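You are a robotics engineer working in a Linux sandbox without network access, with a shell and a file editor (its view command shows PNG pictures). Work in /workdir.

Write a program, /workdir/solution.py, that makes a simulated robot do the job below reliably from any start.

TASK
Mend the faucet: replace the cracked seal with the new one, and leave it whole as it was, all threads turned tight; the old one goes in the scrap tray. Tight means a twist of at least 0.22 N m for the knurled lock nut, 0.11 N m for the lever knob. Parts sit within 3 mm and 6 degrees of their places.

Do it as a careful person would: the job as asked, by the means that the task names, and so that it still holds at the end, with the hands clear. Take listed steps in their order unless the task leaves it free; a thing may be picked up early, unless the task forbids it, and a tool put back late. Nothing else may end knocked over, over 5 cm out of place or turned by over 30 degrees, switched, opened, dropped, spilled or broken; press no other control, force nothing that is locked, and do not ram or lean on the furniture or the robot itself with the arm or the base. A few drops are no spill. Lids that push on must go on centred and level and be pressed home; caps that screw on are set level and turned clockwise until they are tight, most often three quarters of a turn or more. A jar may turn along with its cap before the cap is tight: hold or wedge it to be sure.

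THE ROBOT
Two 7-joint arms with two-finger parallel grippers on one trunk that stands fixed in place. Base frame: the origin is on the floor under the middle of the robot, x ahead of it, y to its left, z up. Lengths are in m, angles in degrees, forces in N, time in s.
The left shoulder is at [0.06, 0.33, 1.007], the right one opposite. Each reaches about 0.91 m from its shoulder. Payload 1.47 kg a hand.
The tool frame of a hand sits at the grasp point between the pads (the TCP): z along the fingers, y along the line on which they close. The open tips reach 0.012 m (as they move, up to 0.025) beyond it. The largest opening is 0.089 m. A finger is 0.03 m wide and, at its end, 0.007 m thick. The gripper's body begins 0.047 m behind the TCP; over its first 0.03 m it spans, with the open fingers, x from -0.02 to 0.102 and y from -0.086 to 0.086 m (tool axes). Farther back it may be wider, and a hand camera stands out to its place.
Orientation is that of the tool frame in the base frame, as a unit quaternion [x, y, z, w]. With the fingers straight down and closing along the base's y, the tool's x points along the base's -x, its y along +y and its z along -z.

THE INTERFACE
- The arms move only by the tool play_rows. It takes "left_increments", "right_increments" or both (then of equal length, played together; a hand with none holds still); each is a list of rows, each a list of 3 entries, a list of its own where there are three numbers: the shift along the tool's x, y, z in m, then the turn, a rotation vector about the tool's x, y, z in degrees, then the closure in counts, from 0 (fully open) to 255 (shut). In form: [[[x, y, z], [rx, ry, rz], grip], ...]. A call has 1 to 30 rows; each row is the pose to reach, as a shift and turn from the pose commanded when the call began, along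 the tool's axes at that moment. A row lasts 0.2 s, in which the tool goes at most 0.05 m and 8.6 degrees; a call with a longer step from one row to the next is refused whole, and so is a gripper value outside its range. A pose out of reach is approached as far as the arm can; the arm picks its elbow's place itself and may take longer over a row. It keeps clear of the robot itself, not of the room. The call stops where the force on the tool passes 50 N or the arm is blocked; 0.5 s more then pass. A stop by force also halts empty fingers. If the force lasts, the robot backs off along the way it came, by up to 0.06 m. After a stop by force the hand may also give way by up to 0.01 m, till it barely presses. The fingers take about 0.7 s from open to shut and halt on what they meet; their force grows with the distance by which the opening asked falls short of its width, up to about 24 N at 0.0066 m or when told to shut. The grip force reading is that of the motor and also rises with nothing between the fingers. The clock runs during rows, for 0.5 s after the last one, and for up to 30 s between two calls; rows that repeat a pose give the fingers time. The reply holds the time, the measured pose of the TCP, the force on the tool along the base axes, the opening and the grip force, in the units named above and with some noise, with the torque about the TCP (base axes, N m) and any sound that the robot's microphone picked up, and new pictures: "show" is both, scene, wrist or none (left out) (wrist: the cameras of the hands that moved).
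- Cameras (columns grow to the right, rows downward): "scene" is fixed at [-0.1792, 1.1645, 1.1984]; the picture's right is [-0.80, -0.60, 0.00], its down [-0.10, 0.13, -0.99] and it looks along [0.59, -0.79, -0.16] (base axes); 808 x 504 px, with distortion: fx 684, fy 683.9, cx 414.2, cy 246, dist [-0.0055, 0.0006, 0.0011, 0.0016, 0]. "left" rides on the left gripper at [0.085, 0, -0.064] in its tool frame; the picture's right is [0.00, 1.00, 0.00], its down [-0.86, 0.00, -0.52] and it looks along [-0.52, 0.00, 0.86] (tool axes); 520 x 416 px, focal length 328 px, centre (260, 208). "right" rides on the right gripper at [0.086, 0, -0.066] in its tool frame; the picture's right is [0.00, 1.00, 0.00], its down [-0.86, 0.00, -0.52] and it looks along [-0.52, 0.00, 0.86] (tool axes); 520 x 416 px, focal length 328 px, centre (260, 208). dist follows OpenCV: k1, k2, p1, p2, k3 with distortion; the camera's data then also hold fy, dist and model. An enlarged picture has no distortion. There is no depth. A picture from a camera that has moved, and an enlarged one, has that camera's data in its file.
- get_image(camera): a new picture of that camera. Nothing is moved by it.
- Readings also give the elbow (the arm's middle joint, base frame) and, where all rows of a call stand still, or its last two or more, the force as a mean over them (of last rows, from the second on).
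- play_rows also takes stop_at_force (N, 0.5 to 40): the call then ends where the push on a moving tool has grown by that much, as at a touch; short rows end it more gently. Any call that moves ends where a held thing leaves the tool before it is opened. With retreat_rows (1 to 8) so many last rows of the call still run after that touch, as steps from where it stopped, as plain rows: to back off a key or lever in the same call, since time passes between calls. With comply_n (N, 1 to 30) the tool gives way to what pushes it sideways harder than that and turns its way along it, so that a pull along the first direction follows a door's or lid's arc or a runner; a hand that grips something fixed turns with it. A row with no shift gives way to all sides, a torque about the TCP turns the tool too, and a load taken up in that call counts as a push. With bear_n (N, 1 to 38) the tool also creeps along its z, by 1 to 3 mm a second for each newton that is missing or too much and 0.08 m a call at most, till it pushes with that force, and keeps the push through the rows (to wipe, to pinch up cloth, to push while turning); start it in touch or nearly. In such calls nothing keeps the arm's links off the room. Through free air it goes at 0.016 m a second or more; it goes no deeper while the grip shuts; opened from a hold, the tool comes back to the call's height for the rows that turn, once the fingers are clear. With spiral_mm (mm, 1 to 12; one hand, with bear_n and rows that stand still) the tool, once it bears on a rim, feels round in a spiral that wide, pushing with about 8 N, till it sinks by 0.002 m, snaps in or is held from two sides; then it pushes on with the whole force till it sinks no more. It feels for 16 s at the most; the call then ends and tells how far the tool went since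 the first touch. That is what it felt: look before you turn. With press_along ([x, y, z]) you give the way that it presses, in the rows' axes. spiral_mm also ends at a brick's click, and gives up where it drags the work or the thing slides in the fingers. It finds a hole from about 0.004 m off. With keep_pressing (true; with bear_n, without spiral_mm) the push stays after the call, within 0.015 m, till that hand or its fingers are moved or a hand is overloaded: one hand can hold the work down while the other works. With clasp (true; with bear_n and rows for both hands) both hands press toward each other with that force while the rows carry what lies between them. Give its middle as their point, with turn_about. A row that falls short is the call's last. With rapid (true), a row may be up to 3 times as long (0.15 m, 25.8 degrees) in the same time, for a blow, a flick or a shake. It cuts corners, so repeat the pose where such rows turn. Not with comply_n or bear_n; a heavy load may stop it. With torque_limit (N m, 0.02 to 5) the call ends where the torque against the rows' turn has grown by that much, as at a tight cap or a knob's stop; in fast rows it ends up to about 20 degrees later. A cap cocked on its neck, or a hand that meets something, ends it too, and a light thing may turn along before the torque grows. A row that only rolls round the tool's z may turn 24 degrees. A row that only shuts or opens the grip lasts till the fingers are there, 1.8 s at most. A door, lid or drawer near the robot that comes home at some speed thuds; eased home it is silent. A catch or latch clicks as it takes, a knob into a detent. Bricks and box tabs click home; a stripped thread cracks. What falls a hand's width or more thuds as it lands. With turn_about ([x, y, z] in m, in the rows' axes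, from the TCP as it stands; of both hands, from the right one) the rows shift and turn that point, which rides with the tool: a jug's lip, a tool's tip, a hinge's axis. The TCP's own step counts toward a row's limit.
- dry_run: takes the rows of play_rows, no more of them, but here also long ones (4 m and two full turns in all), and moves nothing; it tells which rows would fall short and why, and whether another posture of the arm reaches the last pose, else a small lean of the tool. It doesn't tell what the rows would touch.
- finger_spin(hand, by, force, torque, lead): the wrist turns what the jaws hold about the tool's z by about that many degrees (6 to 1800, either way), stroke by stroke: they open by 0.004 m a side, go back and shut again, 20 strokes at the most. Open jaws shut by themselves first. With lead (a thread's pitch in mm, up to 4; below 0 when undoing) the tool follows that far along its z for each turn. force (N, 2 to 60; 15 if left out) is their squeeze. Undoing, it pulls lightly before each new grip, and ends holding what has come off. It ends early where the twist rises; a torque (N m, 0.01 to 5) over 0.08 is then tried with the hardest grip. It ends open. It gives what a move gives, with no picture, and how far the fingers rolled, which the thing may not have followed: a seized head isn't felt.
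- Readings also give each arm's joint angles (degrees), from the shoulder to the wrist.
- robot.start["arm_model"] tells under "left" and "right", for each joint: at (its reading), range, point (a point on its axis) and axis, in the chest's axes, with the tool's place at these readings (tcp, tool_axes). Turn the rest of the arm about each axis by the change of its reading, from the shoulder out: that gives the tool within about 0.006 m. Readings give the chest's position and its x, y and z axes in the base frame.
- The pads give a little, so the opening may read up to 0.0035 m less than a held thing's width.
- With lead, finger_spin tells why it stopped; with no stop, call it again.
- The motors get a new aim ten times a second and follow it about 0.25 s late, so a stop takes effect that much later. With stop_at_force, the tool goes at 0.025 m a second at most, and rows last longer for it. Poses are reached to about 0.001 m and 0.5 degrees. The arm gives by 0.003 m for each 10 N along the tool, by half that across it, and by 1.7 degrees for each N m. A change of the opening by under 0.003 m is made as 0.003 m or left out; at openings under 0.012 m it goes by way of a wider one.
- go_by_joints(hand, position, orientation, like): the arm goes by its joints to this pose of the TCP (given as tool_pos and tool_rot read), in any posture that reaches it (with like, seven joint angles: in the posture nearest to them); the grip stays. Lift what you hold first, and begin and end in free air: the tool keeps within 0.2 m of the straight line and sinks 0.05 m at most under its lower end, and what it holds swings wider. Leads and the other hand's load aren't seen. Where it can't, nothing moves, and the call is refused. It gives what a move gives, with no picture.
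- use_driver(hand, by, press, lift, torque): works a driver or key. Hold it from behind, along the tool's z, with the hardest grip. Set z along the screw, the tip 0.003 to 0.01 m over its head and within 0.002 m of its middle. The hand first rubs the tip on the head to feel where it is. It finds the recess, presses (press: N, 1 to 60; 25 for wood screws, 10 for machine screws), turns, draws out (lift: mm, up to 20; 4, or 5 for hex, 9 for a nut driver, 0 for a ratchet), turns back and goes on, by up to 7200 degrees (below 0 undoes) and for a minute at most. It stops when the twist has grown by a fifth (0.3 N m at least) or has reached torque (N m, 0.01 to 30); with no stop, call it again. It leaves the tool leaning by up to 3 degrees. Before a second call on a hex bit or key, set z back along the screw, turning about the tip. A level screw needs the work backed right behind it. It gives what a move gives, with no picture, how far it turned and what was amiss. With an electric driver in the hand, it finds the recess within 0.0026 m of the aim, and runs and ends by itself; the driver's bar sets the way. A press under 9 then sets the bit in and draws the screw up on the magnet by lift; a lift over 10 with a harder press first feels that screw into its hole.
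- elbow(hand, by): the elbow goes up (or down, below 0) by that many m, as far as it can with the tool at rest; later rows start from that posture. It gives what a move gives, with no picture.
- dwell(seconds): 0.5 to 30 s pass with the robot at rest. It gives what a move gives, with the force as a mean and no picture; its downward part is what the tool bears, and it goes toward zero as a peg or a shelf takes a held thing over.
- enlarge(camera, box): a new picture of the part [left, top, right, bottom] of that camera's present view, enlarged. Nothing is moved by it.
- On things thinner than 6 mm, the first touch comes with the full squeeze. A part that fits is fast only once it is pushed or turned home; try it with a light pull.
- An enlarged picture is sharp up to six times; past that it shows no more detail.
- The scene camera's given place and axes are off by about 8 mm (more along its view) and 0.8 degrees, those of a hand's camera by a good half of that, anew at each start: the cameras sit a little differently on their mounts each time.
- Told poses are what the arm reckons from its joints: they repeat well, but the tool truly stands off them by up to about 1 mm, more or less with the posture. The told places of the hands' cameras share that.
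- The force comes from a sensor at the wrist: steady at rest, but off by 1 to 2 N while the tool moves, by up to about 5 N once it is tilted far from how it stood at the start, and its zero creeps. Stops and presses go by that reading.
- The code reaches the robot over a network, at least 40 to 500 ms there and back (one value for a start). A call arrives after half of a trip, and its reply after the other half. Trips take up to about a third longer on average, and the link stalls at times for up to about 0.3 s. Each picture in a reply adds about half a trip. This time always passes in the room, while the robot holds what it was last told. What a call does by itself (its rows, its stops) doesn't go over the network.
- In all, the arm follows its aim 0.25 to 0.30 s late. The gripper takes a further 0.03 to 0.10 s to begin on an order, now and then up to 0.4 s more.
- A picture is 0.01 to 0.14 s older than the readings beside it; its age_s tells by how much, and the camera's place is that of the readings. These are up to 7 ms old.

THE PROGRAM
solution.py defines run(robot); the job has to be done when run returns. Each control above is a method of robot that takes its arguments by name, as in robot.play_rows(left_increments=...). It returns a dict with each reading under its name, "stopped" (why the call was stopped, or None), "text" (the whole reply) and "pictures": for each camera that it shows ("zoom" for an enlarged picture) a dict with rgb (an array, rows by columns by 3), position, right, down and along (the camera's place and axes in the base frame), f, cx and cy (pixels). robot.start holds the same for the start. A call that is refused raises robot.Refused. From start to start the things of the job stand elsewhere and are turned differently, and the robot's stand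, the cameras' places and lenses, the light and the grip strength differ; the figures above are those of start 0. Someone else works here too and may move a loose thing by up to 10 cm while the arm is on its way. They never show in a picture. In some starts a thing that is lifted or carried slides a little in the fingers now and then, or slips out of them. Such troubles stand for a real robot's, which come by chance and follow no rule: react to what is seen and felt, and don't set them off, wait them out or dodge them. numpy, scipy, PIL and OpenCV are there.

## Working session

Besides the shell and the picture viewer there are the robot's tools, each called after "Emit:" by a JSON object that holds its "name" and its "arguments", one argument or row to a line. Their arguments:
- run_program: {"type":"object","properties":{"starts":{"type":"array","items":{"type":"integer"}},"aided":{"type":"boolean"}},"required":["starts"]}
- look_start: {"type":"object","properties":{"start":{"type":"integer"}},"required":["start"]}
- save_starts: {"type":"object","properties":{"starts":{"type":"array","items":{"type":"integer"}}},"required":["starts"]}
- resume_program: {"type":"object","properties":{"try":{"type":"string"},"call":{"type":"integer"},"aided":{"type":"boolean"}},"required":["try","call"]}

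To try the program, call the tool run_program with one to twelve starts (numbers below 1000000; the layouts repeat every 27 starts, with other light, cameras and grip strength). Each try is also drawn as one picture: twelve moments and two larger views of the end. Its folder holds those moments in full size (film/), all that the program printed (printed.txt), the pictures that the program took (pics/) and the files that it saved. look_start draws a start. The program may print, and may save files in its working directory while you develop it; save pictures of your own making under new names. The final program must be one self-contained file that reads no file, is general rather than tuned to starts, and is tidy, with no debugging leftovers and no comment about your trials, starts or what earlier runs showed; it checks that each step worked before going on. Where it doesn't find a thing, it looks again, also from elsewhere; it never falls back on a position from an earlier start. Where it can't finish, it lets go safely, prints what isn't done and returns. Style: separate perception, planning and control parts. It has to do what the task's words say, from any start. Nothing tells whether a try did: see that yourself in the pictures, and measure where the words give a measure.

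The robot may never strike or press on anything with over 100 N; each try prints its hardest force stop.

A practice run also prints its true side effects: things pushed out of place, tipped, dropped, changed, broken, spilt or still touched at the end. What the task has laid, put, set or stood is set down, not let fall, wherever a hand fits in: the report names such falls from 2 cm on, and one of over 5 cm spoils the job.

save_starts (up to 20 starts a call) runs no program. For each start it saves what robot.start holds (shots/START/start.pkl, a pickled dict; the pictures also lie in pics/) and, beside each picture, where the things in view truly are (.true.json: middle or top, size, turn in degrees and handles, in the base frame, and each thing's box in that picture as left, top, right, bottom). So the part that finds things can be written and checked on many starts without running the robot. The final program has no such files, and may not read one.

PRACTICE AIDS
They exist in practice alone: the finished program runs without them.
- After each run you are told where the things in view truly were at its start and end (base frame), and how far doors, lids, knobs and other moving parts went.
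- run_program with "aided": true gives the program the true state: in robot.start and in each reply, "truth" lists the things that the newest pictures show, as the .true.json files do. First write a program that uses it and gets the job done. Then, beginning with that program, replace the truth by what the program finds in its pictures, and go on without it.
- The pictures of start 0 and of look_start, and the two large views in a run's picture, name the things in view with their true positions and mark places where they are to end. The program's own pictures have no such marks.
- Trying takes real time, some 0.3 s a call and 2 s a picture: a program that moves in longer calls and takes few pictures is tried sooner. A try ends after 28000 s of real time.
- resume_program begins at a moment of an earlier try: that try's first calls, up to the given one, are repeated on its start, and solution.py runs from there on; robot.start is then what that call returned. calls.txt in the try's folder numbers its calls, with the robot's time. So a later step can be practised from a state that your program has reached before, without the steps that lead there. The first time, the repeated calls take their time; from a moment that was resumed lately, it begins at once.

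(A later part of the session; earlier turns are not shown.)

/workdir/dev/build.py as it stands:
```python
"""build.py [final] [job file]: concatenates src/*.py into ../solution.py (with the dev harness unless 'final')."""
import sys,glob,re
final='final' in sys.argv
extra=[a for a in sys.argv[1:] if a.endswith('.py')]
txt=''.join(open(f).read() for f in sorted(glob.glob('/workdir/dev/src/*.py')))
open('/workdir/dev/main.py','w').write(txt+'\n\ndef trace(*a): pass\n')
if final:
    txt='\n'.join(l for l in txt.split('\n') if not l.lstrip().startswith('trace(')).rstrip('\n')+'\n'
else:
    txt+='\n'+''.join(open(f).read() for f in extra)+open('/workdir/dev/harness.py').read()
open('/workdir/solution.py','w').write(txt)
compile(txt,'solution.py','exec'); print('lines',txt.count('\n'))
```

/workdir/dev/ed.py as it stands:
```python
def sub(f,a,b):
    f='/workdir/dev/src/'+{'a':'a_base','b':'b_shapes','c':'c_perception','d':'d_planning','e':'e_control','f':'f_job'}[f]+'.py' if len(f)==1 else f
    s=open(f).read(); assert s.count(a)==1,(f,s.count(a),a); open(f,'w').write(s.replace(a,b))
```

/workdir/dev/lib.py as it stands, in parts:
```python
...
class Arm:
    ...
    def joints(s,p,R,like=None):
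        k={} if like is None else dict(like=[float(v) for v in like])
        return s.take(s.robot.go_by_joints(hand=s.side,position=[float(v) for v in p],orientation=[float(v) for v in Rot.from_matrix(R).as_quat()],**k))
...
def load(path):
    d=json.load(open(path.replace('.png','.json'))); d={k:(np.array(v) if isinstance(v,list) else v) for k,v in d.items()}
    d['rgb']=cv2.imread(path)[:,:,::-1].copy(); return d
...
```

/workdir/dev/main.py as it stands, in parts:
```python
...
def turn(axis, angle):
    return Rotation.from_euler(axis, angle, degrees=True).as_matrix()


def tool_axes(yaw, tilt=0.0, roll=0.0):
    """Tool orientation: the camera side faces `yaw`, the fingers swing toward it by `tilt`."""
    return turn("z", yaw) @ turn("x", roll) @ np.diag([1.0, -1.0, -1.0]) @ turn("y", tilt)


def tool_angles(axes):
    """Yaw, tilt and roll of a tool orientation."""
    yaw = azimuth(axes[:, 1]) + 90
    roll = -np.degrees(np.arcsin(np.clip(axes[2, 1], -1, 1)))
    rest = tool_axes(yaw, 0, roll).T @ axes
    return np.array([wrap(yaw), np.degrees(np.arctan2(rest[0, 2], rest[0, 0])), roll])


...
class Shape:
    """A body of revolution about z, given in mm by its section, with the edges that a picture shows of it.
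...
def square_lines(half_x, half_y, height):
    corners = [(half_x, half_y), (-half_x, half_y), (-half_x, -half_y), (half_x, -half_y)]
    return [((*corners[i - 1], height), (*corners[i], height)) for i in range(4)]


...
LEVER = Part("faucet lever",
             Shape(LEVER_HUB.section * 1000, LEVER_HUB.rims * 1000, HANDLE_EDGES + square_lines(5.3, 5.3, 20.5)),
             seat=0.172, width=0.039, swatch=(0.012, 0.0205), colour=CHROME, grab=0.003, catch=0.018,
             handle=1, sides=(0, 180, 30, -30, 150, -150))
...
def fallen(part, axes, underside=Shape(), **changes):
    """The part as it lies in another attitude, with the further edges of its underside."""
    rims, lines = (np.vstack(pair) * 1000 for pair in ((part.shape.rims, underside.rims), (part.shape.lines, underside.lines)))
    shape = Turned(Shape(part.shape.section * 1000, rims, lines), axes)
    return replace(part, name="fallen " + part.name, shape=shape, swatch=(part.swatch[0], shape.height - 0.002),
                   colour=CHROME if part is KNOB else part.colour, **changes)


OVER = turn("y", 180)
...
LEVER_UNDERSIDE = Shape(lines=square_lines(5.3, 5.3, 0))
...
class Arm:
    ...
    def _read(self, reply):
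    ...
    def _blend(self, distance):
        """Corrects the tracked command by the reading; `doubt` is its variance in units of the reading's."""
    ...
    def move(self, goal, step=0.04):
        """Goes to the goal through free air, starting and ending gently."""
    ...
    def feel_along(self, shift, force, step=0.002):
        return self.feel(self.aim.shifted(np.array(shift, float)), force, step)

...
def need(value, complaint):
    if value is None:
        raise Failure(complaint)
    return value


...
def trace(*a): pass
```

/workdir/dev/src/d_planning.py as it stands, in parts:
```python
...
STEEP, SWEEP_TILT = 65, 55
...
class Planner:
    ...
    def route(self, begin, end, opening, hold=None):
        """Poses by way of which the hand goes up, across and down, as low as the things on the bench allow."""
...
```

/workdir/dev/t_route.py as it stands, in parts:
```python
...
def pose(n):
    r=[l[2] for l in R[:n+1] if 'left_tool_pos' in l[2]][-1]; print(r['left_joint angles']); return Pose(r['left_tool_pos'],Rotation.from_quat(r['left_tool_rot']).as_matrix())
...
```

```bash
cd /workdir/runs/047_start27; grep -v "] at \[" trace.txt | grep -v "table touch\|\] grip\|\] held" | cut -c1-190 | head -150
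```

```text
      TRUE new seal [0.517 0.151 0.744] yaw -81.0 tilt 0
      TRUE swivel spout [0.64  0.339 0.866] yaw -69.0 tilt 1
      TRUE blue top seal [0.67  0.26  0.872] yaw -89.0 tilt 1
      TRUE glide ring [0.518 0.492 0.744] yaw -63.0 tilt 0
      TRUE dome cover [0.55  0.043 0.747] yaw -114.0 tilt 0
      TRUE faucet lever [0.708 0.517 0.751] yaw 15.0 tilt 0
      TRUE knurled lock nut [0.502 0.349 0.746] yaw -27.0 tilt 0
      TRUE lever knob [0.502 0.253 0.75 ] yaw -179.0 tilt 0
      TRUE cracked seal [0.67  0.26  0.813] yaw -89.0 tilt 1
[1 632s] ######### faucet lever over
      TRUE scrap tray [0.692 0.075 0.754] yaw 30.0 tilt 0
[9 644s] lying faucet lever <[0.6772 0.5092 0.7407] yaw 15.5 lean 0.0> 0.4972 [-0.3907 -0.129  -0.228 ]
      TRUE faucet lever [0.639 0.54  0.826] yaw 105.0 tilt 0
[21 667s] park faucet lever <[0.6474 0.5094 0.7407] yaw 105.0 lean 0.0> 0
[23 673s] down [ 0.6806  0.3807 -0.0991]
      TRUE faucet lever [0.64  0.541 0.751] yaw 105.0 tilt 0
[27 678s] lying faucet lever <[0.6476 0.5106 0.7407] yaw 104.6 lean 0.0> 0.5232 [-0.5824 -0.1415 -0.1113]
[35 696s] lying faucet lever <[0.6476 0.5104 0.7407] yaw -75.1 lean 0.0> 0.4895 [-0.4152 -0.1217 -0.2045]
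      TRUE faucet lever [0.639 0.54  0.751] yaw 105.0 tilt 0
[43 712s] plain True
[53 742s] swept [-0.1831  0.8002 -0.4403] 0.0385  [ -32.8   48.4    5.8   77.7   57.5   66.3 -117.9]
      TRUE faucet lever [ 0.594 -0.03   0.831] yaw 38.0 tilt 173
[64 766s] park faucet lever <[ 0.5655 -0.0515  0.7407] yaw -142.0 lean 0.0> 0.044
[66 772s] down [ 0.6338 -0.0585 -0.312 ]
      TRUE faucet lever [ 0.595 -0.029  0.75 ] yaw 36.0 tilt 179
[70 777s] lying faucet lever <[ 0.5699 -0.047   0.7407] yaw -144.3 lean 0.0> 0.416 [-0.589  -0.1416 -0.0296]
[71 777s] MADE {'name': 'faucet lever', 'centre': [0.595, -0.029, 0.75], 'size': [0.102, 0.039, 0.022], 'yaw': 36.0, 'tilt': 179, 'foot_top_z': [0.738, 0.762]}
[77 790s] lying faucet lever <[ 0.5694 -0.0473  0.7407] yaw 35.7 lean 0.0> 0.472 [-0.5354 -0.1367 -0.2876]
[78 790s] forms faucet lever <[ 0.5694 -0.0473  0.7407] yaw 35.7 lean 0.0> [0.44, 0.64, 0.21, 0.27] <[ 0.5695 -0.0468  0.7407] yaw -143.8 lean 0.0>
[81 802s] forms faucet lever <[ 0.5695 -0.0468  0.7407] yaw -143.8 lean 0.0> [0.43, 0.55, 0.2, 0.19] <[ 0.5692 -0.0471  0.7407] yaw -143.3 lean 0.0>
[86 818s] lying fallen faucet lever <[ 0.5695 -0.0468  0.7407] yaw -144.9 lean 0.0> 0.5547 [-0.7236 -0.1238 -0.043 ]
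      TRUE faucet lever [ 0.595 -0.029  0.75 ] yaw 35.0 tilt 179
[102 866s] swept [-0.2905 -0.2641  0.2355] 0.0385  [ -56.5   56.3   42.6   80.5   26.1   52.9 -104.5]
      TRUE faucet lever [ 0.59  -0.033  0.826] yaw 38.0 tilt 21
[111 887s] park fallen faucet lever <[ 0.5655 -0.0515  0.7407] yaw -142.0 lean 0.0> 0.044
[114 894s] down [-0.1463 -0.1054  0.2561]
      TRUE faucet lever [ 0.583 -0.035  0.751] yaw 40.0 tilt 0
[118 898s] lying fallen faucet lever <[ 0.5594 -0.055   0.7407] yaw 40.1 lean 0.0> 0.5835 [-0.5817 -0.1474  0.0267]
[123 909s] lying faucet lever <[ 0.5594 -0.0546  0.7407] yaw 41.3 lean 0.0> 0.5027 [-0.5333 -0.1367 -0.3148]
[124 909s] forms faucet lever <[ 0.5594 -0.0546  0.7407] yaw 41.3 lean 0.0> [0.6, 0.57, 0.22, 0.28] <[ 0.5594 -0.0544  0.7407] yaw 40.8 lean 0.0>
[128 921s] forms faucet lever <[ 0.5594 -0.0544  0.7407] yaw 40.8 lean 0.0> [0.52, 0.39, 0.2, 0.17] <[ 0.5593 -0.0548  0.7407] yaw 41.1 lean 0.0>
[129 921s] FOUND <[ 0.5593 -0.0548  0.7407] yaw 41.1 lean 0.0> {'name': 'faucet lever', 'centre': [0.583, -0.035, 0.751], 'size': [0.102, 0.039, 0.022], 'yaw': 40.0, 'tilt': 0, 'foot_top_z':
[129 921s] ######### faucet lever side
[133 934s] lying faucet lever <[ 0.5592 -0.0545  0.7407] yaw 39.9 lean 0.0> 0.5583 [-0.4292 -0.1227 -0.09  ]
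      TRUE faucet lever [ 0.584 -0.034  0.751] yaw 40.0 tilt 0
[141 951s] plain True
[141 951s] FAILED Failure('there is no free place for the faucet lever')
[145 969s] ######### dome cover over
      TRUE faucet lever [ 0.583 -0.035  0.751] yaw 40.0 tilt 0
[151 980s] lying dome cover <[0.55   0.0439 0.7407] yaw -30.4 lean 0.0> 0.5384 [-0.4019 -0.1048 -0.4295]
      TRUE dome cover [0.55  0.044 0.747] yaw -114.0 tilt 0
[160 996s] plain True
[168 1021s] swept [-0.1455 -0.6826  0.0887] 0.0484  [-64.   67.6  60.8  92.7   1.3  27.8 -84.1]
      TRUE dome cover [ 0.549 -0.015  0.845] yaw 178.0 tilt 180
[177 1041s] park dome cover <[ 0.5495 -0.0035  0.7407] yaw -94.3 lean 0.0> 0.092
[179 1047s] down [  0.4191   0.6316 -13.7692]
      TRUE dome cover [ 0.548 -0.01   0.747] yaw 177.0 tilt 180
      TRUE faucet lever [ 0.584 -0.037  0.751] yaw 43.0 tilt 0
[182 1050s] lying dome cover <[ 0.5475 -0.0092  0.7407] yaw -94.3 lean 0.0> 0.5312 [-0.5098 -0.1395 -0.1377]
[183 1050s] MADE {'name': 'dome cover', 'centre': [0.548, -0.01, 0.747], 'size': [0.048, 0.048, 0.014], 'yaw': 177.0, 'tilt': 180, 'foot_top_z': [0.74, 0.754]}
[189 1064s] lying dome cover <[ 0.5488 -0.0084  0.7407] yaw 0.0 lean 0.0> 0.6467 [-0.5441 -0.1458 -0.304 ]
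[190 1064s] forms dome cover <[ 0.5488 -0.0084  0.7407] yaw 0.0 lean 0.0> [0.68, 0.67] <[ 0.5486 -0.0079  0.7407] yaw 0.0 lean 0.0>
[194 1072s] forms dome cover <[ 0.5486 -0.0079  0.7407] yaw 0.0 lean 0.0> [0.39, 0.62] <[ 0.5478 -0.009   0.7407] yaw 0.0 lean 0.0>
[198 1077s] lying fallen dome cover <[ 0.5481 -0.009   0.7407] yaw 0.0 lean 0.0> 0.6268 [-0.4006 -0.1243 -0.1542]
      TRUE dome cover [ 0.549 -0.009  0.747] yaw 176.0 tilt 180
[215 1118s] swept [ 0.2618 -0.3765  2.7102] 0.0484  [-68.3  76.1  68.3  92.  -19.6  29.6 -71. ]
      TRUE dome cover [0.55  0.    0.845] yaw -125.0 tilt 8
[227 1142s] park fallen dome cover <[ 0.5495 -0.0035  0.7407] yaw -94.3 lean 0.0> 0.092
[229 1149s] down [  0.0516  -0.2731 -13.3714]
      TRUE dome cover [0.55  0.    0.747] yaw -125.0 tilt 0
[234 1155s] lying fallen dome cover <[0.5489 0.0005 0.7407] yaw -94.3 lean 0.0> 0.4496 [-0.4589 -0.1127 -0.1152]
[240 1168s] lying dome cover <[0.5493 0.0005 0.7407] yaw 0.0 lean 0.0> 0.762 [-0.4818 -0.117  -0.189 ]
[241 1168s] forms dome cover <[0.5493 0.0005 0.7407] yaw 0.0 lean 0.0> [0.72, 0.48] <[0.5492 0.0006 0.7407] yaw 0.0 lean 0.0>
[246 1178s] forms dome cover <[0.5492 0.0006 0.7407] yaw 0.0 lean 0.0> [0.56, 0.33] <[0.5492 0.0005 0.7407] yaw 0.0 lean 0.0>
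[247 1178s] FOUND <[0.5492 0.0005 0.7407] yaw 0.0 lean 0.0> {'name': 'dome cover', 'centre': [0.55, 0.0, 0.747], 'size': [0.048, 0.048, 0.014], 'yaw': -125.0, 'tilt': 0, 'foot_top_z': [0.74,
[247 1178s] ######### knurled lock nut over
[255 1192s] lying knurled lock nut <[0.5023 0.3489 0.7407] yaw -27.5 lean 0.0> 0.6166 [ 0.6567  0.485  -0.3307]
      TRUE knurled lock nut [0.503 0.349 0.747] yaw -27.0 tilt 0
[264 1208s] plain True
[272 1231s] swept [-0.6937  0.5484 -0.1948] 0.0504  [-65.1  69.   62.2  92.7  -2.9  27.9 -81.6]
      TRUE knurled lock nut [0.504 0.338 0.844] yaw 108.0 tilt 173
[283 1252s] park knurled lock nut <[0.5015 0.3485 0.7407] yaw -72.6 lean 0.0> 0.084
[285 1258s] down [  0.1688  -0.0481 -14.8255]
[288 1262s] lying knurled lock nut <[0.5037 0.3399 0.7407] yaw -72.5 lean 0.0> 0.4759 [ 0.5669  0.4387 -0.2858]
[289 1262s] MADE None
[295 1272s] lying knurled lock nut <[0.5035 0.3399 0.7407] yaw 0.0 lean 0.0> 0.5689 [ 0.6073  0.4428 -0.4675]
[296 1272s] forms knurled lock nut <[0.5035 0.3399 0.7407] yaw 0.0 lean 0.0> [0.48, 0.54] <[0.5038 0.3398 0.7407] yaw 0.0 lean 0.0>
[301 1287s] forms knurled lock nut <[0.5038 0.3398 0.7407] yaw 0.0 lean 0.0> [0.53, 0.64] <[0.504  0.34   0.7407] yaw 0.0 lean 0.0>
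[307 1298s] lying fallen knurled lock nut <[0.5043 0.3395 0.7407] yaw 0.0 lean 0.0> 0.5829 [ 0.6735  0.4887 -0.3582]
      TRUE knurled lock nut [0.505 0.339 0.747] yaw 106.0 tilt 180
[325 1339s] swept [0.3002 0.4619 0.4245] 0.0499  [-168.   -58.   129.7   87.   104.5   80.1 -121. ]
      TRUE knurled lock nut [0.504 0.341 0.847] yaw -13.0 tilt 3
[333 1354s] park fallen knurled lock nut <[0.5015 0.3485 0.7407] yaw -72.6 lean 0.0> 0.084
[335 1361s] down [ -0.0727  -0.5465 -14.73  ]
      TRUE knurled lock nut [0.503 0.342 0.746] yaw -13.0 tilt 0
[339 1366s] lying fallen knurled lock nut <[0.5029 0.3417 0.7407] yaw -72.6 lean 0.0> 0.4455 [ 0.5868  0.4479 -0.2712]
[345 1376s] lying knurled lock nut <[0.5022 0.3427 0.7407] yaw 0.0 lean 0.0> 0.5465 [ 0.6186  0.4597 -0.4539]
[346 1376s] forms knurled lock nut <[0.5022 0.3427 0.7407] yaw 0.0 lean 0.0> [0.51, 0.43] <[0.5028 0.3423 0.7407] yaw 0.0 lean 0.0>
[350 1390s] forms knurled lock nut <[0.5028 0.3423 0.7407] yaw 0.0 lean 0.0> [0.67, 0.46] <[0.5031 0.3426 0.7407] yaw 0.0 lean 0.0>
[351 1390s] FOUND <[0.5031 0.3426 0.7407] yaw 0.0 lean 0.0> {'name': 'knurled lock nut', 'centre': [0.503, 0.342, 0.746], 'size': [0.05, 0.05, 0.013], 'yaw': -13.0, 'tilt': 0, 'foot_top_z': 
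```

```bash
cd /workdir/runs; grep "] at \[" 047_start27/trace.txt | cut -c1-150 | awk 'NR%1==0' | head -60; cd ../dev; python3 - <<'EOF'
import pickle,glob,numpy as np
np.set_printoptions(precision=0,suppress=True,linewidth=200)
for d in sorted(glob.glob('/workdir/runs/042_*')):
    S=pickle.load(open(d+'/log.pkl','rb')); J=np.array([l[2]['left_joint angles'] for l in S['log'][5:] if 'left_joint angles' in l[2]]); E=np.array([l[2]['left_elbow'] for l in S['log'][5:] if 'left_elbow' in l[2]])
    print(d[-12:],J.min(0),J.max(0),'elbow zmin %.2f'%E[:,2].min())
print(S['log'][0][2]['arm_model']['left']['range'])
EOF
```

```text
[8 644s] at [0.6773 0.5098 0.8274] [15.2  0.1  0.1] [  4.4  45.9 -29.5  79.3  23.8  60.9 -13.9]
[20 667s] at [0.6471 0.509  0.8422] [105.2  -0.4  -0.2] [ 16.3  44.2 -45.   87.8  34.3  62.2  68.3]
[34 696s] at [0.6476 0.5101 0.8276] [-75.3  -0.1  -0.1] [ -5.7  37.2 -14.4  89.3  10.5  54.9 -98.6]
[50 726s] at [0.8017 0.3498 0.9145] [-58.5  54.8   0.1] [ -17.8   49.2    6.6   68.3   57.9   58.5 -103.2]
[63 766s] at [ 0.5545 -0.0603  0.8479] [37.6 62.2  0.1] [ 57.8  45.7  -1.4  85.7 -64.9  74.6 129. ]
[76 790s] at [ 0.5232 -0.0562  0.9665] [ 7.6 30.9 -0.1] [ 40.4  14.2   7.  106.6 -37.7  46.5  77.8]
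[80 802s] at [ 0.5773 -0.0477  0.837 ] [-21.7  -0.    0.2] [ 26.1  41.7  14.   80.  -11.   59.6  20.6]
[85 818s] at [ 0.5695 -0.0463  0.827 ] [-143.2    0.1    0.3] [ 10.   46.3  37.   82.4 -29.6  61.  -90.3]
[99 849s] at [0.802  0.3494 0.9144] [-59.   54.8  -0.2] [-38.1  56.7  42.2  69.9  25.   47.9 -90.4]
[110 887s] at [ 0.5545 -0.0605  0.8469] [38.  62.2  0.1] [ 39.2  49.2  25.8  84.5 -80.7  87.6 132.2]
[122 909s] at [ 0.523  -0.0565  0.9671] [ 7.9 30.9 -0.3] [  9.1  18.6  42.7 105.3 -49.9  52.9  84.9]
[127 921s] at [ 0.5673 -0.0554  0.8368] [-22.6   0.2   0.2] [  7.   49.2  44.4  80.  -36.   65.1  34. ]
[132 934s] at [ 0.5597 -0.0546  0.8275] [41.1  0.1  0.2] [ 13.5  44.7  33.3  83.  -26.5  60.5  93.5]
[150 980s] at [0.5503 0.0444 0.825 ] [-30.4  -0.1   0.1] [ -5.9  36.   42.5 102.2 -29.6  53.6  19. ]
[166 1012s] at [0.7873 0.3844 0.8875] [-48.6  54.9  -0.1] [-54.4  63.5  60.4  84.9   2.1  30.2 -76.3]
[176 1041s] at [0.5506 0.0124 0.8521] [-94.2  62.1  -0.2] [-44.9  67.4  71.4 117.2   2.4  25.7 -92.1]
[188 1064s] at [ 0.508  -0.0098  0.9668] [10.6 30.6 -0. ] [  1.6   9.9  45.4 115.  -44.7  48.8  83.7]
[193 1072s] at [ 0.5564 -0.0091  0.8368] [-19.6   0.1   0.2] [ -0.4  42.4  45.1  91.8 -33.6  60.1  34.8]
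[197 1077s] at [ 0.5479 -0.0088  0.8248] [-34.8   0.   -0.1] [ -2.2  43.2  47.   94.3 -35.8  58.6  21.6]
[213 1109s] at [0.7863 0.3858 0.8872] [-48.2  55.    0.2] [-58.6  70.9  68.4  85.3 -16.5  30.3 -65.2]
[226 1142s] at [0.551  0.0127 0.8521] [-94.4  62.3  -0.1] [-47.7  76.4  74.5 116.6 -16.8  27.1 -79. ]
[239 1168s] at [ 0.5068 -0.0108  0.9669] [10.5 30.8  0.2] [ -2.1  10.6  49.7 114.9 -46.1  49.6  84.5]
[245 1178s] at [ 0.5576 -0.0001  0.8368] [-18.9  -0.    0.1] [ -4.1  43.4  48.8  92.8 -36.4  60.9  36.5]
[254 1192s] at [0.5024 0.3497 0.8244] [-12.7  -0.2  -0.3] [-61.2  15.7  58.9 132.5 -20.4  41.3  -0.2]
[270 1222s] at [0.7881 0.3836 0.8876] [-48.4  55.3   0.3] [-55.5  65.3  62.4  85.4  -1.9  29.2 -74.3]
[282 1252s] at [0.4966 0.3626 0.8533] [-72.6  62.2   0.2] [-103.9   65.9   76.8  133.9   -4.4   42.3  -98.7]
[294 1272s] at [0.5121 0.39   0.967 ] [-102.6   31.1    0.2] [-89.7  46.7  89.1 107.7 -16.5  78.8 -96.6]
[300 1287s] at [0.5041 0.3474 0.8371] [76.2  0.1  0.1] [-142.4   -8.6  140.1  132.3    8.1   41.4   68. ]
[306 1298s] at [0.5041 0.3397 0.8242] [-13.6  -0.1  -0.2] [-133.   -12.4  131.6  132.6   14.7   40.1  -25.8]
[323 1330s] at [0.7872 0.3845 0.8872] [-48.4  55.    0.2] [-165.7  -54.4  132.4   79.9  100.3   73.8 -110.9]
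[332 1354s] at [0.4974 0.3637 0.8534] [-72.8  62.   -0.2] [-157.1  -33.1  120.8  126.6   79.1   96.6 -152.3]
[344 1376s] at [0.512  0.3897 0.9671] [-102.7   31.1   -0.3] [-137.2  -29.8  102.7  103.7   47.6   98.  -147.3]
[349 1390s] at [0.5028 0.3496 0.8368] [76.4  0.2  0. ] [-105.   -78.4   82.9  126.2   76.5   88.8   24.6]
/042_start10 [  -5.   -4.  -29.   43.  -11.   30. -125.] [ 41.  46.  17. 132.  38.  94. 124.] elbow zmin 1.17
/042_start11 [ -18.   -7.  -28.   34.  -84.   29. -142.] [ 48.  54.  27. 134.  35. 100. 138.] elbow zmin 1.14
/042_start13 [ -17.  -43.  -83.   44.  -77.   14. -146.] [ 95.  74.  25. 153.  57.  97. 139.] elbow zmin 1.04
/042_start27 [ -14.  -11.  -76.   47.  -69.   22. -145.] [ 85.  61.  29. 135.  60.  98. 133.] elbow zmin 1.13
/042_start28 [  -8.   -3.  -71.   44.  -59.   24. -143.] [ 88.  60.  29. 130.  47.  98. 122.] elbow zmin 1.13
/042_start29 [  -7.  -33. -124.   31.  -67.   11. -144.] [110.  78.  29. 134.  50.  96. 126.] elbow zmin 1.02
/042_start30 [   2.  -10.  -65.   30.  -65.   13. -142.] [ 90.  74.  31. 135.  44. 106. 126.] elbow zmin 1.04
/042_start31 [ -14.   -7.  -38.   32.  -82.   28. -143.] [ 61.  73.  30. 134.  40. 106. 138.] elbow zmin 1.04
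/042_start32 [  -4.  -10.  -85.   30.  -30.   20. -144.] [ 97.  84.  30. 133.  54. 100. 118.] elbow zmin 1.02
/042_start33 [  -6.   -7.  -67.   45.  -63.   26. -143.] [ 86.  65.  30. 134.  46.  95. 128.] elbow zmin 1.09
/042_start39 [ -79.  -60.  -65.   24.  -66.   22. -142.] [ 87.  70. 113. 143.  48. 118. 129.] elbow zmin 1.06
s/042_start8 [  -7.   -9.  -59.   39.  -74.   30. -143.] [ 80.  71.  28. 134.  44.  96. 135.] elbow zmin 1.05
[[-175.0, 175.0], [-116.0, 118.0], [-175.0, 175.0], [-3.0, 181.0], [-175.0, 175.0], [-95.0, 178.0], [-175.0, 175.0]]
```

```bash
cd /workdir/dev; cp -r src src_v047; python3 - <<'EOF'
from ed import sub
sub('b','''    of a fallen part, `hook`: how far over the peg it is swept to turn it over, and `tipping`: the hand's tilt and
    roll when it is set down again.
''','''    `hook`: how far over the peg the middle of a fallen part is swept to turn it over.
''')
sub('b','''    tipping: tuple = (62, 0)
''','')
sub('b','''LEVER_UNDERSIDE = Shape(lines=square_lines(5.3, 5.3, 0))
''','')
sub('b','''          LEVER: [fallen(LEVER, OVER, LEVER_UNDERSIDE, handle=-1, hook=0.035),
                  *[fallen(LEVER, turn("y", 8.3) @ turn("x", 90 * side), LEVER_UNDERSIDE, width=0.0205, grab=0.018,
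                           sides=(0, 180), tipping=(0, -40 * side)) for side in (-1, 1)]]}
''','''          LEVER: [fallen(LEVER, OVER, Shape(lines=square_lines(5.3, 5.3, 0)), handle=-1, hook=0.035)]}
''')
sub('d','STEEP, SWEEP_TILT = 65, 55','STEEP, SWEEP_TILT, TIPPING_TILT = 65, 55, 62')
sub('f','tool_axes(0, *part.tipping)','tool_axes(0, TIPPING_TILT)')
sub('f','''        if abs(tool_angles(arm.aim.axes)[2]) > 10:
            arm.feel_along(-0.04 * arm.aim.axes[:, 2], 10, 0.004)
''','')
sub('e','''    def spin(self, angle''','''    def lift_elbow(self):
        """Brings back the elbow-up posture where the arm has drifted from it."""
        if abs(self.joints[2]) > 30:
            before = self.joints
            self._read(self.robot.elbow(hand=self.side, by=0.3))
            trace('elbow', before, self.joints, (self.pose.origin - self.aim.origin) * 1000)
            self._blend(0.05)

    def spin(self, angle''')
sub('f','''        for pose in need(self.planner.route(self.arm.aim, goal, opening, self.hold), "there is no free way for the hand"):
            self.arm.move(pose, step=0.03 if self.hold else 0.045)
''','''        for pose in need(self.planner.route(self.arm.aim, goal, opening, self.hold), "there is no free way for the hand"):
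            self.arm.lift_elbow()
            self.arm.move(pose, step=0.03 if self.hold else 0.045)
''')
EOF
python3 build.py
```

```text
lines 2230
```

Emit:
{"name": "run_program", "arguments": {
  "starts": [10,11,39,34,35,36,37,38,40,54,55,56],
  "aided": true
}}

```text
start 10: the program ran to its end; ended at 1636 s after 725 calls; force stops 0; side effects: none; picture: runs/048_start10/film.png
truly, at the start (base frame, m): new seal middle [0.485, 0.031, 0.744], turned 54.0 degrees; swivel spout middle [0.641, 0.188, 0.868], turned -70.0 degrees; blue top seal middle [0.67, 0.11, 0.871], turned -90.0 degrees; glide ring middle [0.67, 0.11, 0.88], turned -90.0 degrees; dome cover middle [0.67, 0.11, 0.905], turned -90.0 degrees; faucet lever middle [0.67, 0.079, 0.923], turned -90.0 degrees; knurled lock nut middle [0.67, 0.11, 0.891], turned -90.0 degrees; lever knob middle [0.67, 0.11, 0.943], turned -90.0 degrees; cracked seal middle [0.67, 0.11, 0.812], turned -90.0 degrees; scrap tray top [0.691, -0.057, 0.743], turned -16.0 degrees
truly, at the end (base frame, m): new seal middle [0.67, 0.111, 0.812], turned 124.0 degrees; swivel spout middle [0.642, 0.188, 0.868], turned -71.0 degrees; blue top seal middle [0.67, 0.109, 0.871], turned -93.0 degrees; glide ring middle [0.67, 0.109, 0.88], turned -90.0 degrees; dome cover middle [0.67, 0.111, 0.905], turned -90.0 degrees; faucet lever middle [0.671, 0.079, 0.923], turned -89.0 degrees; knurled lock nut middle [0.67, 0.11, 0.891], turned -141.0 degrees; lever knob middle [0.67, 0.11, 0.943], turned -154.0 degrees; cracked seal middle [0.685, -0.06, 0.748], turned -123.0 degrees; scrap tray top [0.691, -0.057, 0.743], turned -16.0 degrees; scrap tray middle [0.691, -0.057, 0.754], turned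 -16.0 degrees; leg socket middle [0.51, -0.397, 0.762], turned 0.0 degrees; cabinet floor panel middle [0.605, -0.622, 0.749], turned -90.0 degrees
The faucet is mended.
calls 725 pics 78 sim 1635.9 real 2554 cpu 24

start 11: the program ran to its end; ended at 2005 s after 950 calls; force stops 0; side effects: none; picture: runs/048_start11/film.png
truly, at the start (base frame, m): new seal middle [0.654, 0.322, 0.744], turned -169.0 degrees; swivel spout middle [0.641, 0.288, 0.868], turned -70.0 degrees; blue top seal middle [0.67, 0.21, 0.871], turned -90.0 degrees; glide ring middle [0.67, 0.21, 0.88], turned -90.0 degrees; dome cover middle [0.67, 0.21, 0.905], turned -90.0 degrees; faucet lever middle [0.67, 0.179, 0.923], turned -90.0 degrees; knurled lock nut middle [0.67, 0.21, 0.891], turned -90.0 degrees; lever knob middle [0.67, 0.21, 0.943], turned -90.0 degrees; cracked seal middle [0.67, 0.21, 0.812], turned -90.0 degrees; scrap tray top [0.581, 0.002, 0.743], turned -148.0 degrees
truly, at the end (base frame, m): new seal middle [0.67, 0.211, 0.812], turned 147.0 degrees; swivel spout middle [0.642, 0.288, 0.868], turned -70.0 degrees; blue top seal middle [0.67, 0.21, 0.871], turned -91.0 degrees; glide ring middle [0.67, 0.21, 0.88], turned -93.0 degrees; dome cover middle [0.67, 0.211, 0.905], turned -61.0 degrees; faucet lever middle [0.67, 0.179, 0.923], turned -90.0 degrees; knurled lock nut middle [0.67, 0.21, 0.891], turned -172.0 degrees; lever knob middle [0.67, 0.21, 0.943], turned -149.0 degrees; cracked seal middle [0.574, -0.001, 0.748], turned -113.0 degrees; scrap tray top [0.582, 0.001, 0.743], turned -148.0 degrees; scrap tray middle [0.582, 0.001, 0.754], turned -148.0 degrees; cabinet floor panel middle [0.605, -0.522, 0.749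], turned -90.0 degrees; faucet leaflet middle [0.933, -0.022, 0.873], turned -74.0 degrees
The faucet is mended.
calls 950 pics 94 sim 2004.4 real 3103 cpu 35

start 39: the program ran to its end; ended at 1759 s after 780 calls; force stops 0; side effects: none; picture: runs/048_start39/film.png
truly, at the start (base frame, m): new seal middle [0.728, -0.046, 0.744], turned 178.0 degrees; swivel spout middle [0.641, 0.188, 0.868], turned -70.0 degrees; blue top seal middle [0.67, 0.11, 0.871], turned -90.0 degrees; glide ring middle [0.67, 0.11, 0.88], turned -90.0 degrees; dome cover middle [0.67, 0.11, 0.905], turned -90.0 degrees; faucet lever middle [0.67, 0.079, 0.923], turned -90.0 degrees; knurled lock nut middle [0.67, 0.11, 0.891], turned -90.0 degrees; lever knob middle [0.67, 0.11, 0.943], turned -90.0 degrees; cracked seal middle [0.67, 0.11, 0.812], turned -90.0 degrees; scrap tray top [0.573, -0.082, 0.743], turned 80.0 degrees
truly, at the end (base frame, m): new seal middle [0.67, 0.111, 0.812], turned -58.0 degrees; swivel spout middle [0.641, 0.188, 0.868], turned -70.0 degrees; blue top seal middle [0.67, 0.109, 0.871], turned -91.0 degrees; glide ring middle [0.67, 0.109, 0.88], turned -91.0 degrees; dome cover middle [0.67, 0.11, 0.905], turned -106.0 degrees; faucet lever middle [0.67, 0.078, 0.923], turned -90.0 degrees; knurled lock nut middle [0.67, 0.11, 0.891], turned 40.0 degrees; lever knob middle [0.67, 0.11, 0.943], turned -88.0 degrees; cracked seal middle [0.571, -0.074, 0.748], turned 133.0 degrees; scrap tray top [0.573, -0.082, 0.743], turned 80.0 degrees; scrap tray middle [0.573, -0.082, 0.754], turned 80.0 degrees; leg socket middle [0.51, -0.397, 0.762], turned 0.0 degrees; cabinet floor panel middle [0.605, -0.622, 0.749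], turned -90.0 degrees
The faucet is mended.
calls 780 pics 92 sim 1759.3 real 2608 cpu 33

start 34: the program ran to its end; ended at 1467 s after 700 calls; force stops 0; side effects: none; picture: runs/048_start34/film.png
truly, at the start (base frame, m): new seal middle [0.607, 0.193, 0.744], turned -171.0 degrees; swivel spout middle [0.641, 0.138, 0.868], turned -70.0 degrees; blue top seal middle [0.67, 0.06, 0.871], turned -90.0 degrees; glide ring middle [0.67, 0.06, 0.88], turned -90.0 degrees; dome cover middle [0.67, 0.06, 0.905], turned -90.0 degrees; faucet lever middle [0.67, 0.029, 0.923], turned -90.0 degrees; knurled lock nut middle [0.67, 0.06, 0.891], turned -90.0 degrees; lever knob middle [0.67, 0.06, 0.943], turned -90.0 degrees; cracked seal middle [0.67, 0.06, 0.812], turned -90.0 degrees; scrap tray top [0.645, -0.225, 0.743], turned -90.0 degrees
truly, at the end (base frame, m): new seal middle [0.67, 0.061, 0.813], turned -107.0 degrees; swivel spout middle [0.641, 0.138, 0.868], turned -70.0 degrees; blue top seal middle [0.67, 0.059, 0.871], turned -91.0 degrees; glide ring middle [0.67, 0.059, 0.88], turned -90.0 degrees; dome cover middle [0.671, 0.06, 0.905], turned -89.0 degrees; faucet lever middle [0.67, 0.029, 0.923], turned -91.0 degrees; knurled lock nut middle [0.67, 0.06, 0.891], turned 42.0 degrees; lever knob middle [0.67, 0.06, 0.943], turned -146.0 degrees; cracked seal middle [0.64, -0.216, 0.748], turned -161.0 degrees; scrap tray top [0.645, -0.225, 0.743], turned -90.0 degrees; leg socket middle [0.51, -0.447, 0.762], turned 0.0 degrees; scrap tray middle [0.645, -0.225, 0.754], turned -90.0 degrees; cabinet floor panel middle [0.605, -0.672, 0.749], turned -90.0 degrees; leg socket middle [0.51, -0.365, 0.762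], turned 0.0 degrees; leg socket middle [0.612, -0.447, 0.762], turned 0.0 degrees
The faucet is mended.
calls 700 pics 73 sim 1467.4 real 2224 cpu 22

start 35: the program ran to its end; ended at 1650 s after 877 calls; force stops 0; side effects: none; picture: runs/048_start35/film.png
truly, at the start (base frame, m): new seal middle [0.71, -0.048, 0.744], turned -90.0 degrees; swivel spout middle [0.641, 0.238, 0.868], turned -70.0 degrees; blue top seal middle [0.67, 0.16, 0.871], turned -90.0 degrees; glide ring middle [0.67, 0.16, 0.88], turned -90.0 degrees; dome cover middle [0.67, 0.16, 0.905], turned -90.0 degrees; faucet lever middle [0.67, 0.129, 0.923], turned -90.0 degrees; knurled lock nut middle [0.67, 0.16, 0.891], turned -90.0 degrees; lever knob middle [0.67, 0.16, 0.943], turned -90.0 degrees; cracked seal middle [0.67, 0.16, 0.812], turned -90.0 degrees; scrap tray top [0.594, -0.009, 0.743], turned 15.0 degrees; leg socket middle [0.51, -0.265, 0.762], turned 0.0 degrees
truly, at the end (base frame, m): new seal middle [0.67, 0.16, 0.812], turned -98.0 degrees; swivel spout middle [0.642, 0.239, 0.868], turned -71.0 degrees; blue top seal middle [0.67, 0.16, 0.871], turned -91.0 degrees; glide ring middle [0.67, 0.159, 0.88], turned -91.0 degrees; dome cover middle [0.67, 0.16, 0.905], turned -90.0 degrees; faucet lever middle [0.671, 0.128, 0.923], turned -89.0 degrees; knurled lock nut middle [0.67, 0.16, 0.891], turned -147.0 degrees; lever knob middle [0.67, 0.16, 0.943], turned 27.0 degrees; cracked seal middle [0.584, -0.014, 0.748], turned -112.0 degrees; scrap tray top [0.594, -0.009, 0.743], turned 15.0 degrees; scrap tray middle [0.594, -0.009, 0.754], turned 15.0 degrees; cabinet floor panel middle [0.605, -0.572, 0.749], turned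 -90.0 degrees; leg socket middle [0.51, -0.347, 0.762], turned 0.0 degrees
The faucet is mended.
calls 877 pics 94 sim 1649.9 real 2604 cpu 31

start 36: the program ran to its end; ended at 1642 s after 737 calls; force stops 0; side effects: none; picture: runs/048_start36/film.png
truly, at the start (base frame, m): new seal middle [0.569, 0.147, 0.744], turned 104.0 degrees; swivel spout middle [0.641, 0.338, 0.868], turned -70.0 degrees; blue top seal middle [0.67, 0.26, 0.871], turned -90.0 degrees; glide ring middle [0.67, 0.26, 0.88], turned -90.0 degrees; dome cover middle [0.67, 0.26, 0.905], turned -90.0 degrees; faucet lever middle [0.67, 0.229, 0.923], turned -90.0 degrees; knurled lock nut middle [0.67, 0.26, 0.891], turned -90.0 degrees; lever knob middle [0.67, 0.26, 0.943], turned -90.0 degrees; cracked seal middle [0.67, 0.26, 0.812], turned -90.0 degrees; scrap tray top [0.645, -0.025, 0.743], turned -90.0 degrees; leg socket middle [0.51, -0.165, 0.762], turned 0.0 degrees
truly, at the end (base frame, m): new seal middle [0.669, 0.26, 0.812], turned 142.0 degrees; swivel spout middle [0.641, 0.338, 0.868], turned -69.0 degrees; blue top seal middle [0.67, 0.259, 0.871], turned -89.0 degrees; glide ring middle [0.67, 0.259, 0.88], turned -104.0 degrees; dome cover middle [0.67, 0.26, 0.905], turned -159.0 degrees; faucet lever middle [0.671, 0.229, 0.923], turned -89.0 degrees; knurled lock nut middle [0.67, 0.26, 0.891], turned -7.0 degrees; lever knob middle [0.67, 0.26, 0.943], turned -149.0 degrees; cracked seal middle [0.636, -0.027, 0.748], turned -121.0 degrees; scrap tray top [0.645, -0.025, 0.743], turned -90.0 degrees; faucet leaflet middle [0.913, 0.093, 0.873], turned -80.0 degrees; cabinet leg middle [0.655, -0.692, 0.787], turned -90.0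 degrees; scrap tray middle [0.645, -0.025, 0.754], turned -90.0 degrees; cabinet floor panel middle [0.605, -0.472, 0.749], turned -90.0 degrees
The faucet is mended.
calls 737 pics 78 sim 1641.5 real 2470 cpu 24

start 37: the program ran to its end; ended at 998 s after 542 calls; force stops 0; side effects: fc upper on the floor; picture: runs/048_start37/film.png
truly, at the start (base frame, m): new seal middle [0.485, 0.031, 0.744], turned 54.0 degrees; swivel spout middle [0.641, 0.188, 0.868], turned -70.0 degrees; blue top seal middle [0.67, 0.11, 0.871], turned -90.0 degrees; glide ring middle [0.67, 0.11, 0.88], turned -90.0 degrees; dome cover middle [0.67, 0.11, 0.905], turned -90.0 degrees; faucet lever middle [0.67, 0.079, 0.923], turned -90.0 degrees; knurled lock nut middle [0.67, 0.11, 0.891], turned -90.0 degrees; lever knob middle [0.67, 0.11, 0.943], turned -90.0 degrees; cracked seal middle [0.67, 0.11, 0.812], turned -90.0 degrees; scrap tray top [0.691, -0.057, 0.743], turned -16.0 degrees
truly, at the end (base frame, m): new seal middle [0.669, 0.11, 0.812], turned 128.0 degrees; swivel spout middle [0.573, 0.221, 0.76], turned -4.0 degrees; blue top seal middle [-0.186, -2.419, 0.026], turned -90.0 degrees; glide ring middle [0.534, 0.358, 0.744], turned -64.0 degrees; dome cover middle [0.678, 0.358, 0.747], turned -67.0 degrees; faucet lever middle [0.552, -0.084, 0.751], turned -55.0 degrees; knurled lock nut middle [0.501, 0.248, 0.746], turned -11.0 degrees; lever knob middle [0.159, -0.067, 0.059], turned 156.0 degrees; cracked seal middle [0.681, -0.056, 0.748], turned -111.0 degrees; scrap tray top [0.691, -0.057, 0.743], turned -16.0 degrees; scrap tray middle [0.691, -0.057, 0.754], turned -16.0 degrees; leg socket middle [0.51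, -0.397, 0.762], turned 0.0 degrees; cabinet floor panel middle [0.605, -0.622, 0.749], turned -90.0 degrees; leg socket middle [0.612, -0.397, 0.762], turned 0.0 degrees
Stopped: the spout with its top seal is not to be seen. Not done: put back the spout and its top seal; put back the glide ring; put back the knurled lock nut; put back the dome cover; put back the faucet lever; put back the lever knob; take the hand clear.
calls 542 pics 52 sim 998.2 real 1649 cpu 17

start 38: the program ran to its end; ended at 1387 s after 689 calls; force stops 0; side effects: none; picture: runs/048_start38/film.png
truly, at the start (base frame, m): new seal middle [0.654, 0.322, 0.744], turned -169.0 degrees; swivel spout middle [0.641, 0.288, 0.868], turned -70.0 degrees; blue top seal middle [0.67, 0.21, 0.871], turned -90.0 degrees; glide ring middle [0.67, 0.21, 0.88], turned -90.0 degrees; dome cover middle [0.67, 0.21, 0.905], turned -90.0 degrees; faucet lever middle [0.67, 0.179, 0.923], turned -90.0 degrees; knurled lock nut middle [0.67, 0.21, 0.891], turned -90.0 degrees; lever knob middle [0.67, 0.21, 0.943], turned -90.0 degrees; cracked seal middle [0.67, 0.21, 0.812], turned -90.0 degrees; scrap tray top [0.581, 0.002, 0.743], turned -148.0 degrees; scrap tray middle [0.581, 0.002, 0.754], turned -148.0 degrees; leg socket middle [0.51, -0.215, 0.762], turned 0.0 degrees; leg socket middle [0.612, -0.215, 0.762], turned 0.0 degrees; leg socket middle [0.51, -0.297, 0.762], turned 0.0 degrees
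truly, at the end (base frame, m): new seal middle [0.67, 0.21, 0.812], turned 147.0 degrees; swivel spout middle [0.64, 0.288, 0.868], turned -70.0 degrees; blue top seal middle [0.67, 0.209, 0.871], turned -89.0 degrees; glide ring middle [0.67, 0.209, 0.88], turned -82.0 degrees; dome cover middle [0.67, 0.209, 0.905], turned -105.0 degrees; faucet lever middle [0.67, 0.178, 0.923], turned -90.0 degrees; knurled lock nut middle [0.67, 0.21, 0.891], turned 22.0 degrees; lever knob middle [0.67, 0.21, 0.943], turned -150.0 degrees; cracked seal middle [0.573, -0.001, 0.748], turned -111.0 degrees; scrap tray middle [0.581, 0.001, 0.754], turned -148.0 degrees; cabinet floor panel middle [0.605, -0.522, 0.749], turned -90.0 degrees; cabinet leg middle [0.655, -0.742, 0.787], turned -90.0 degrees
The faucet is mended.
calls 689 pics 79 sim 1387.0 real 2114 cpu 27

start 40: the program ran to its end; ended at 1479 s after 729 calls; force stops 0; side effects: none; picture: runs/048_start40/film.png
truly, at the start (base frame, m): new seal middle [0.579, 0.13, 0.744], turned 75.0 degrees; swivel spout middle [0.568, 0.269, 0.868], turned -25.0 degrees; blue top seal middle [0.644, 0.233, 0.871], turned -45.0 degrees; glide ring middle [0.644, 0.233, 0.88], turned -45.0 degrees; dome cover middle [0.644, 0.233, 0.905], turned -45.0 degrees; faucet lever middle [0.666, 0.211, 0.923], turned -45.0 degrees; knurled lock nut middle [0.644, 0.233, 0.891], turned -45.0 degrees; lever knob middle [0.644, 0.233, 0.943], turned -45.0 degrees; cracked seal middle [0.644, 0.233, 0.812], turned -45.0 degrees; scrap tray top [0.827, 0.014, 0.743], turned -45.0 degrees
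truly, at the end (base frame, m): new seal middle [0.643, 0.233, 0.812], turned 125.0 degrees; swivel spout middle [0.567, 0.267, 0.868], turned -25.0 degrees; blue top seal middle [0.644, 0.233, 0.871], turned -46.0 degrees; glide ring middle [0.644, 0.233, 0.88], turned -46.0 degrees; dome cover middle [0.643, 0.233, 0.905], turned -42.0 degrees; faucet lever middle [0.666, 0.211, 0.923], turned -45.0 degrees; knurled lock nut middle [0.644, 0.233, 0.891], turned 80.0 degrees; lever knob middle [0.644, 0.233, 0.943], turned -103.0 degrees; cracked seal middle [0.819, 0.013, 0.748], turned -88.0 degrees; scrap tray top [0.827, 0.014, 0.743], turned -45.0 degrees; scrap tray middle [0.827, 0.014, 0.754], turned -45.0 degrees
The faucet is mended.
calls 729 pics 79 sim 1479.0 real 2298 cpu 24

start 54: the program ran to its end; ended at 1769 s after 746 calls; force stops 0; side effects: none; picture: runs/048_start54/film.png
truly, at the start (base frame, m): new seal middle [0.517, 0.151, 0.744], turned -81.0 degrees; swivel spout middle [0.641, 0.338, 0.868], turned -70.0 degrees; blue top seal middle [0.67, 0.26, 0.871], turned -90.0 degrees; glide ring middle [0.67, 0.26, 0.88], turned -90.0 degrees; dome cover middle [0.67, 0.26, 0.905], turned -90.0 degrees; faucet lever middle [0.67, 0.229, 0.923], turned -90.0 degrees; knurled lock nut middle [0.67, 0.26, 0.891], turned -90.0 degrees; lever knob middle [0.67, 0.26, 0.943], turned -90.0 degrees; cracked seal middle [0.67, 0.26, 0.812], turned -90.0 degrees; scrap tray top [0.692, 0.075, 0.743], turned 30.0 degrees
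truly, at the end (base frame, m): new seal middle [0.669, 0.26, 0.812], turned -12.0 degrees; swivel spout middle [0.642, 0.338, 0.868], turned -70.0 degrees; blue top seal middle [0.67, 0.259, 0.871], turned -90.0 degrees; glide ring middle [0.67, 0.259, 0.88], turned -26.0 degrees; dome cover middle [0.671, 0.26, 0.905], turned -91.0 degrees; faucet lever middle [0.671, 0.229, 0.923], turned -89.0 degrees; knurled lock nut middle [0.67, 0.26, 0.891], turned 14.0 degrees; lever knob middle [0.67, 0.26, 0.943], turned -150.0 degrees; cracked seal middle [0.685, 0.073, 0.748], turned -112.0 degrees; scrap tray top [0.692, 0.075, 0.743], turned 30.0 degrees; scrap tray middle [0.692, 0.075, 0.754], turned 30.0 degrees; faucet leaflet middle [0.969, 0.131, 0.873], turned -79.0 degrees; cabinet leg middle [0.655, -0.692, 0.787], turned -90.0 degrees; cabinet floor panel middle [0.605, -0.472, 0.749], turned -90.0 degrees
The faucet is mended.
calls 746 pics 78 sim 1769.0 real 2684 cpu 24

start 55: the program ran to its end; ended at 1552 s after 798 calls; force stops 0; side effects: fc finial on the floor; picture: runs/048_start55/film.png
truly, at the start (base frame, m): new seal middle [0.626, -0.004, 0.744], turned 81.0 degrees; swivel spout middle [0.641, 0.238, 0.868], turned -70.0 degrees; blue top seal middle [0.67, 0.16, 0.871], turned -90.0 degrees; glide ring middle [0.67, 0.16, 0.88], turned -90.0 degrees; dome cover middle [0.67, 0.16, 0.905], turned -90.0 degrees; faucet lever middle [0.67, 0.129, 0.923], turned -90.0 degrees; knurled lock nut middle [0.67, 0.16, 0.891], turned -90.0 degrees; lever knob middle [0.67, 0.16, 0.943], turned -90.0 degrees; cracked seal middle [0.67, 0.16, 0.812], turned -90.0 degrees; scrap tray top [0.645, -0.125, 0.743],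 turned -90.0 degrees; leg socket middle [0.51, -0.265, 0.762], turned 0.0 degrees
truly, at the end (base frame, m): swivel spout middle [0.642, 0.238, 0.868], turned -70.0 degrees; blue top seal middle [0.67, 0.159, 0.871], turned -90.0 degrees; glide ring middle [0.67, 0.159, 0.88], turned -92.0 degrees; dome cover middle [0.67, 0.161, 0.905], turned -91.0 degrees; faucet lever middle [0.67, 0.129, 0.923], turned -90.0 degrees; lever knob middle [0.184, 1.142, 0.013], turned 27.0 degrees; cracked seal middle [0.637, -0.123, 0.748], turned -137.0 degrees; scrap tray top [0.645, -0.126, 0.743], turned -90.0 degrees; scrap tray middle [0.645, -0.126, 0.754], turned -90.0 degrees; leg socket middle [0.51, -0.265, 0.762], turned 0.0 degrees; leg socket middle [0.612, -0.265, 0.762], turned 0.0 degrees; cabinet floor panel middle [0.605, -0.572, 0.749], turned -90.0 degrees; leg socket middle [0.51, -0.347, 0.762], turned 0.0 degrees; faucet leaflet middle [0.938, -0.012, 0.873], turned -73.0 degrees
Stopped: the lever knob has been lost. Not done: put back the lever knob; take the hand clear.
calls 798 pics 95 sim 1552.3 real 2342 cpu 63

start 56: the program ran to its end; ended at 1665 s after 765 calls; force stops 0; side effects: none; picture: runs/048_start56/film.png
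truly, at the start (base frame, m): new seal middle [0.627, 0.015, 0.744], turned -108.0 degrees; swivel spout middle [0.568, 0.198, 0.868], turned -25.0 degrees; blue top seal middle [0.643, 0.163, 0.871], turned -45.0 degrees; glide ring middle [0.643, 0.163, 0.88], turned -45.0 degrees; dome cover middle [0.644, 0.162, 0.905], turned -45.0 degrees; faucet lever middle [0.666, 0.14, 0.923], turned -45.0 degrees; knurled lock nut middle [0.644, 0.162, 0.891], turned -45.0 degrees; lever knob middle [0.644, 0.162, 0.943], turned -45.0 degrees; cracked seal middle [0.644, 0.162, 0.812], turned -45.0 degrees; scrap tray top [0.827, -0.057, 0.743], turned -45.0 degrees
truly, at the end (base frame, m): new seal middle [0.643, 0.162, 0.812], turned -8.0 degrees; swivel spout middle [0.569, 0.199, 0.868], turned -27.0 degrees; blue top seal middle [0.643, 0.162, 0.871], turned -48.0 degrees; glide ring middle [0.644, 0.162, 0.88], turned -45.0 degrees; dome cover middle [0.644, 0.163, 0.905], turned -46.0 degrees; faucet lever middle [0.666, 0.141, 0.923], turned -45.0 degrees; knurled lock nut middle [0.644, 0.162, 0.891], turned 89.0 degrees; lever knob middle [0.644, 0.162, 0.943], turned 72.0 degrees; cracked seal middle [0.821, -0.056, 0.748], turned -101.0 degrees; scrap tray top [0.827, -0.057, 0.743], turned -45.0 degrees; faucet leaflet middle [0.91, 0.271, 0.873], turned -54.0 degrees; scrap tray middle [0.827, -0.057, 0.754], turned -45.0 degrees
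The faucet is mended.
calls 765 pics 74 sim 1664.5 real 2802 cpu 23
```

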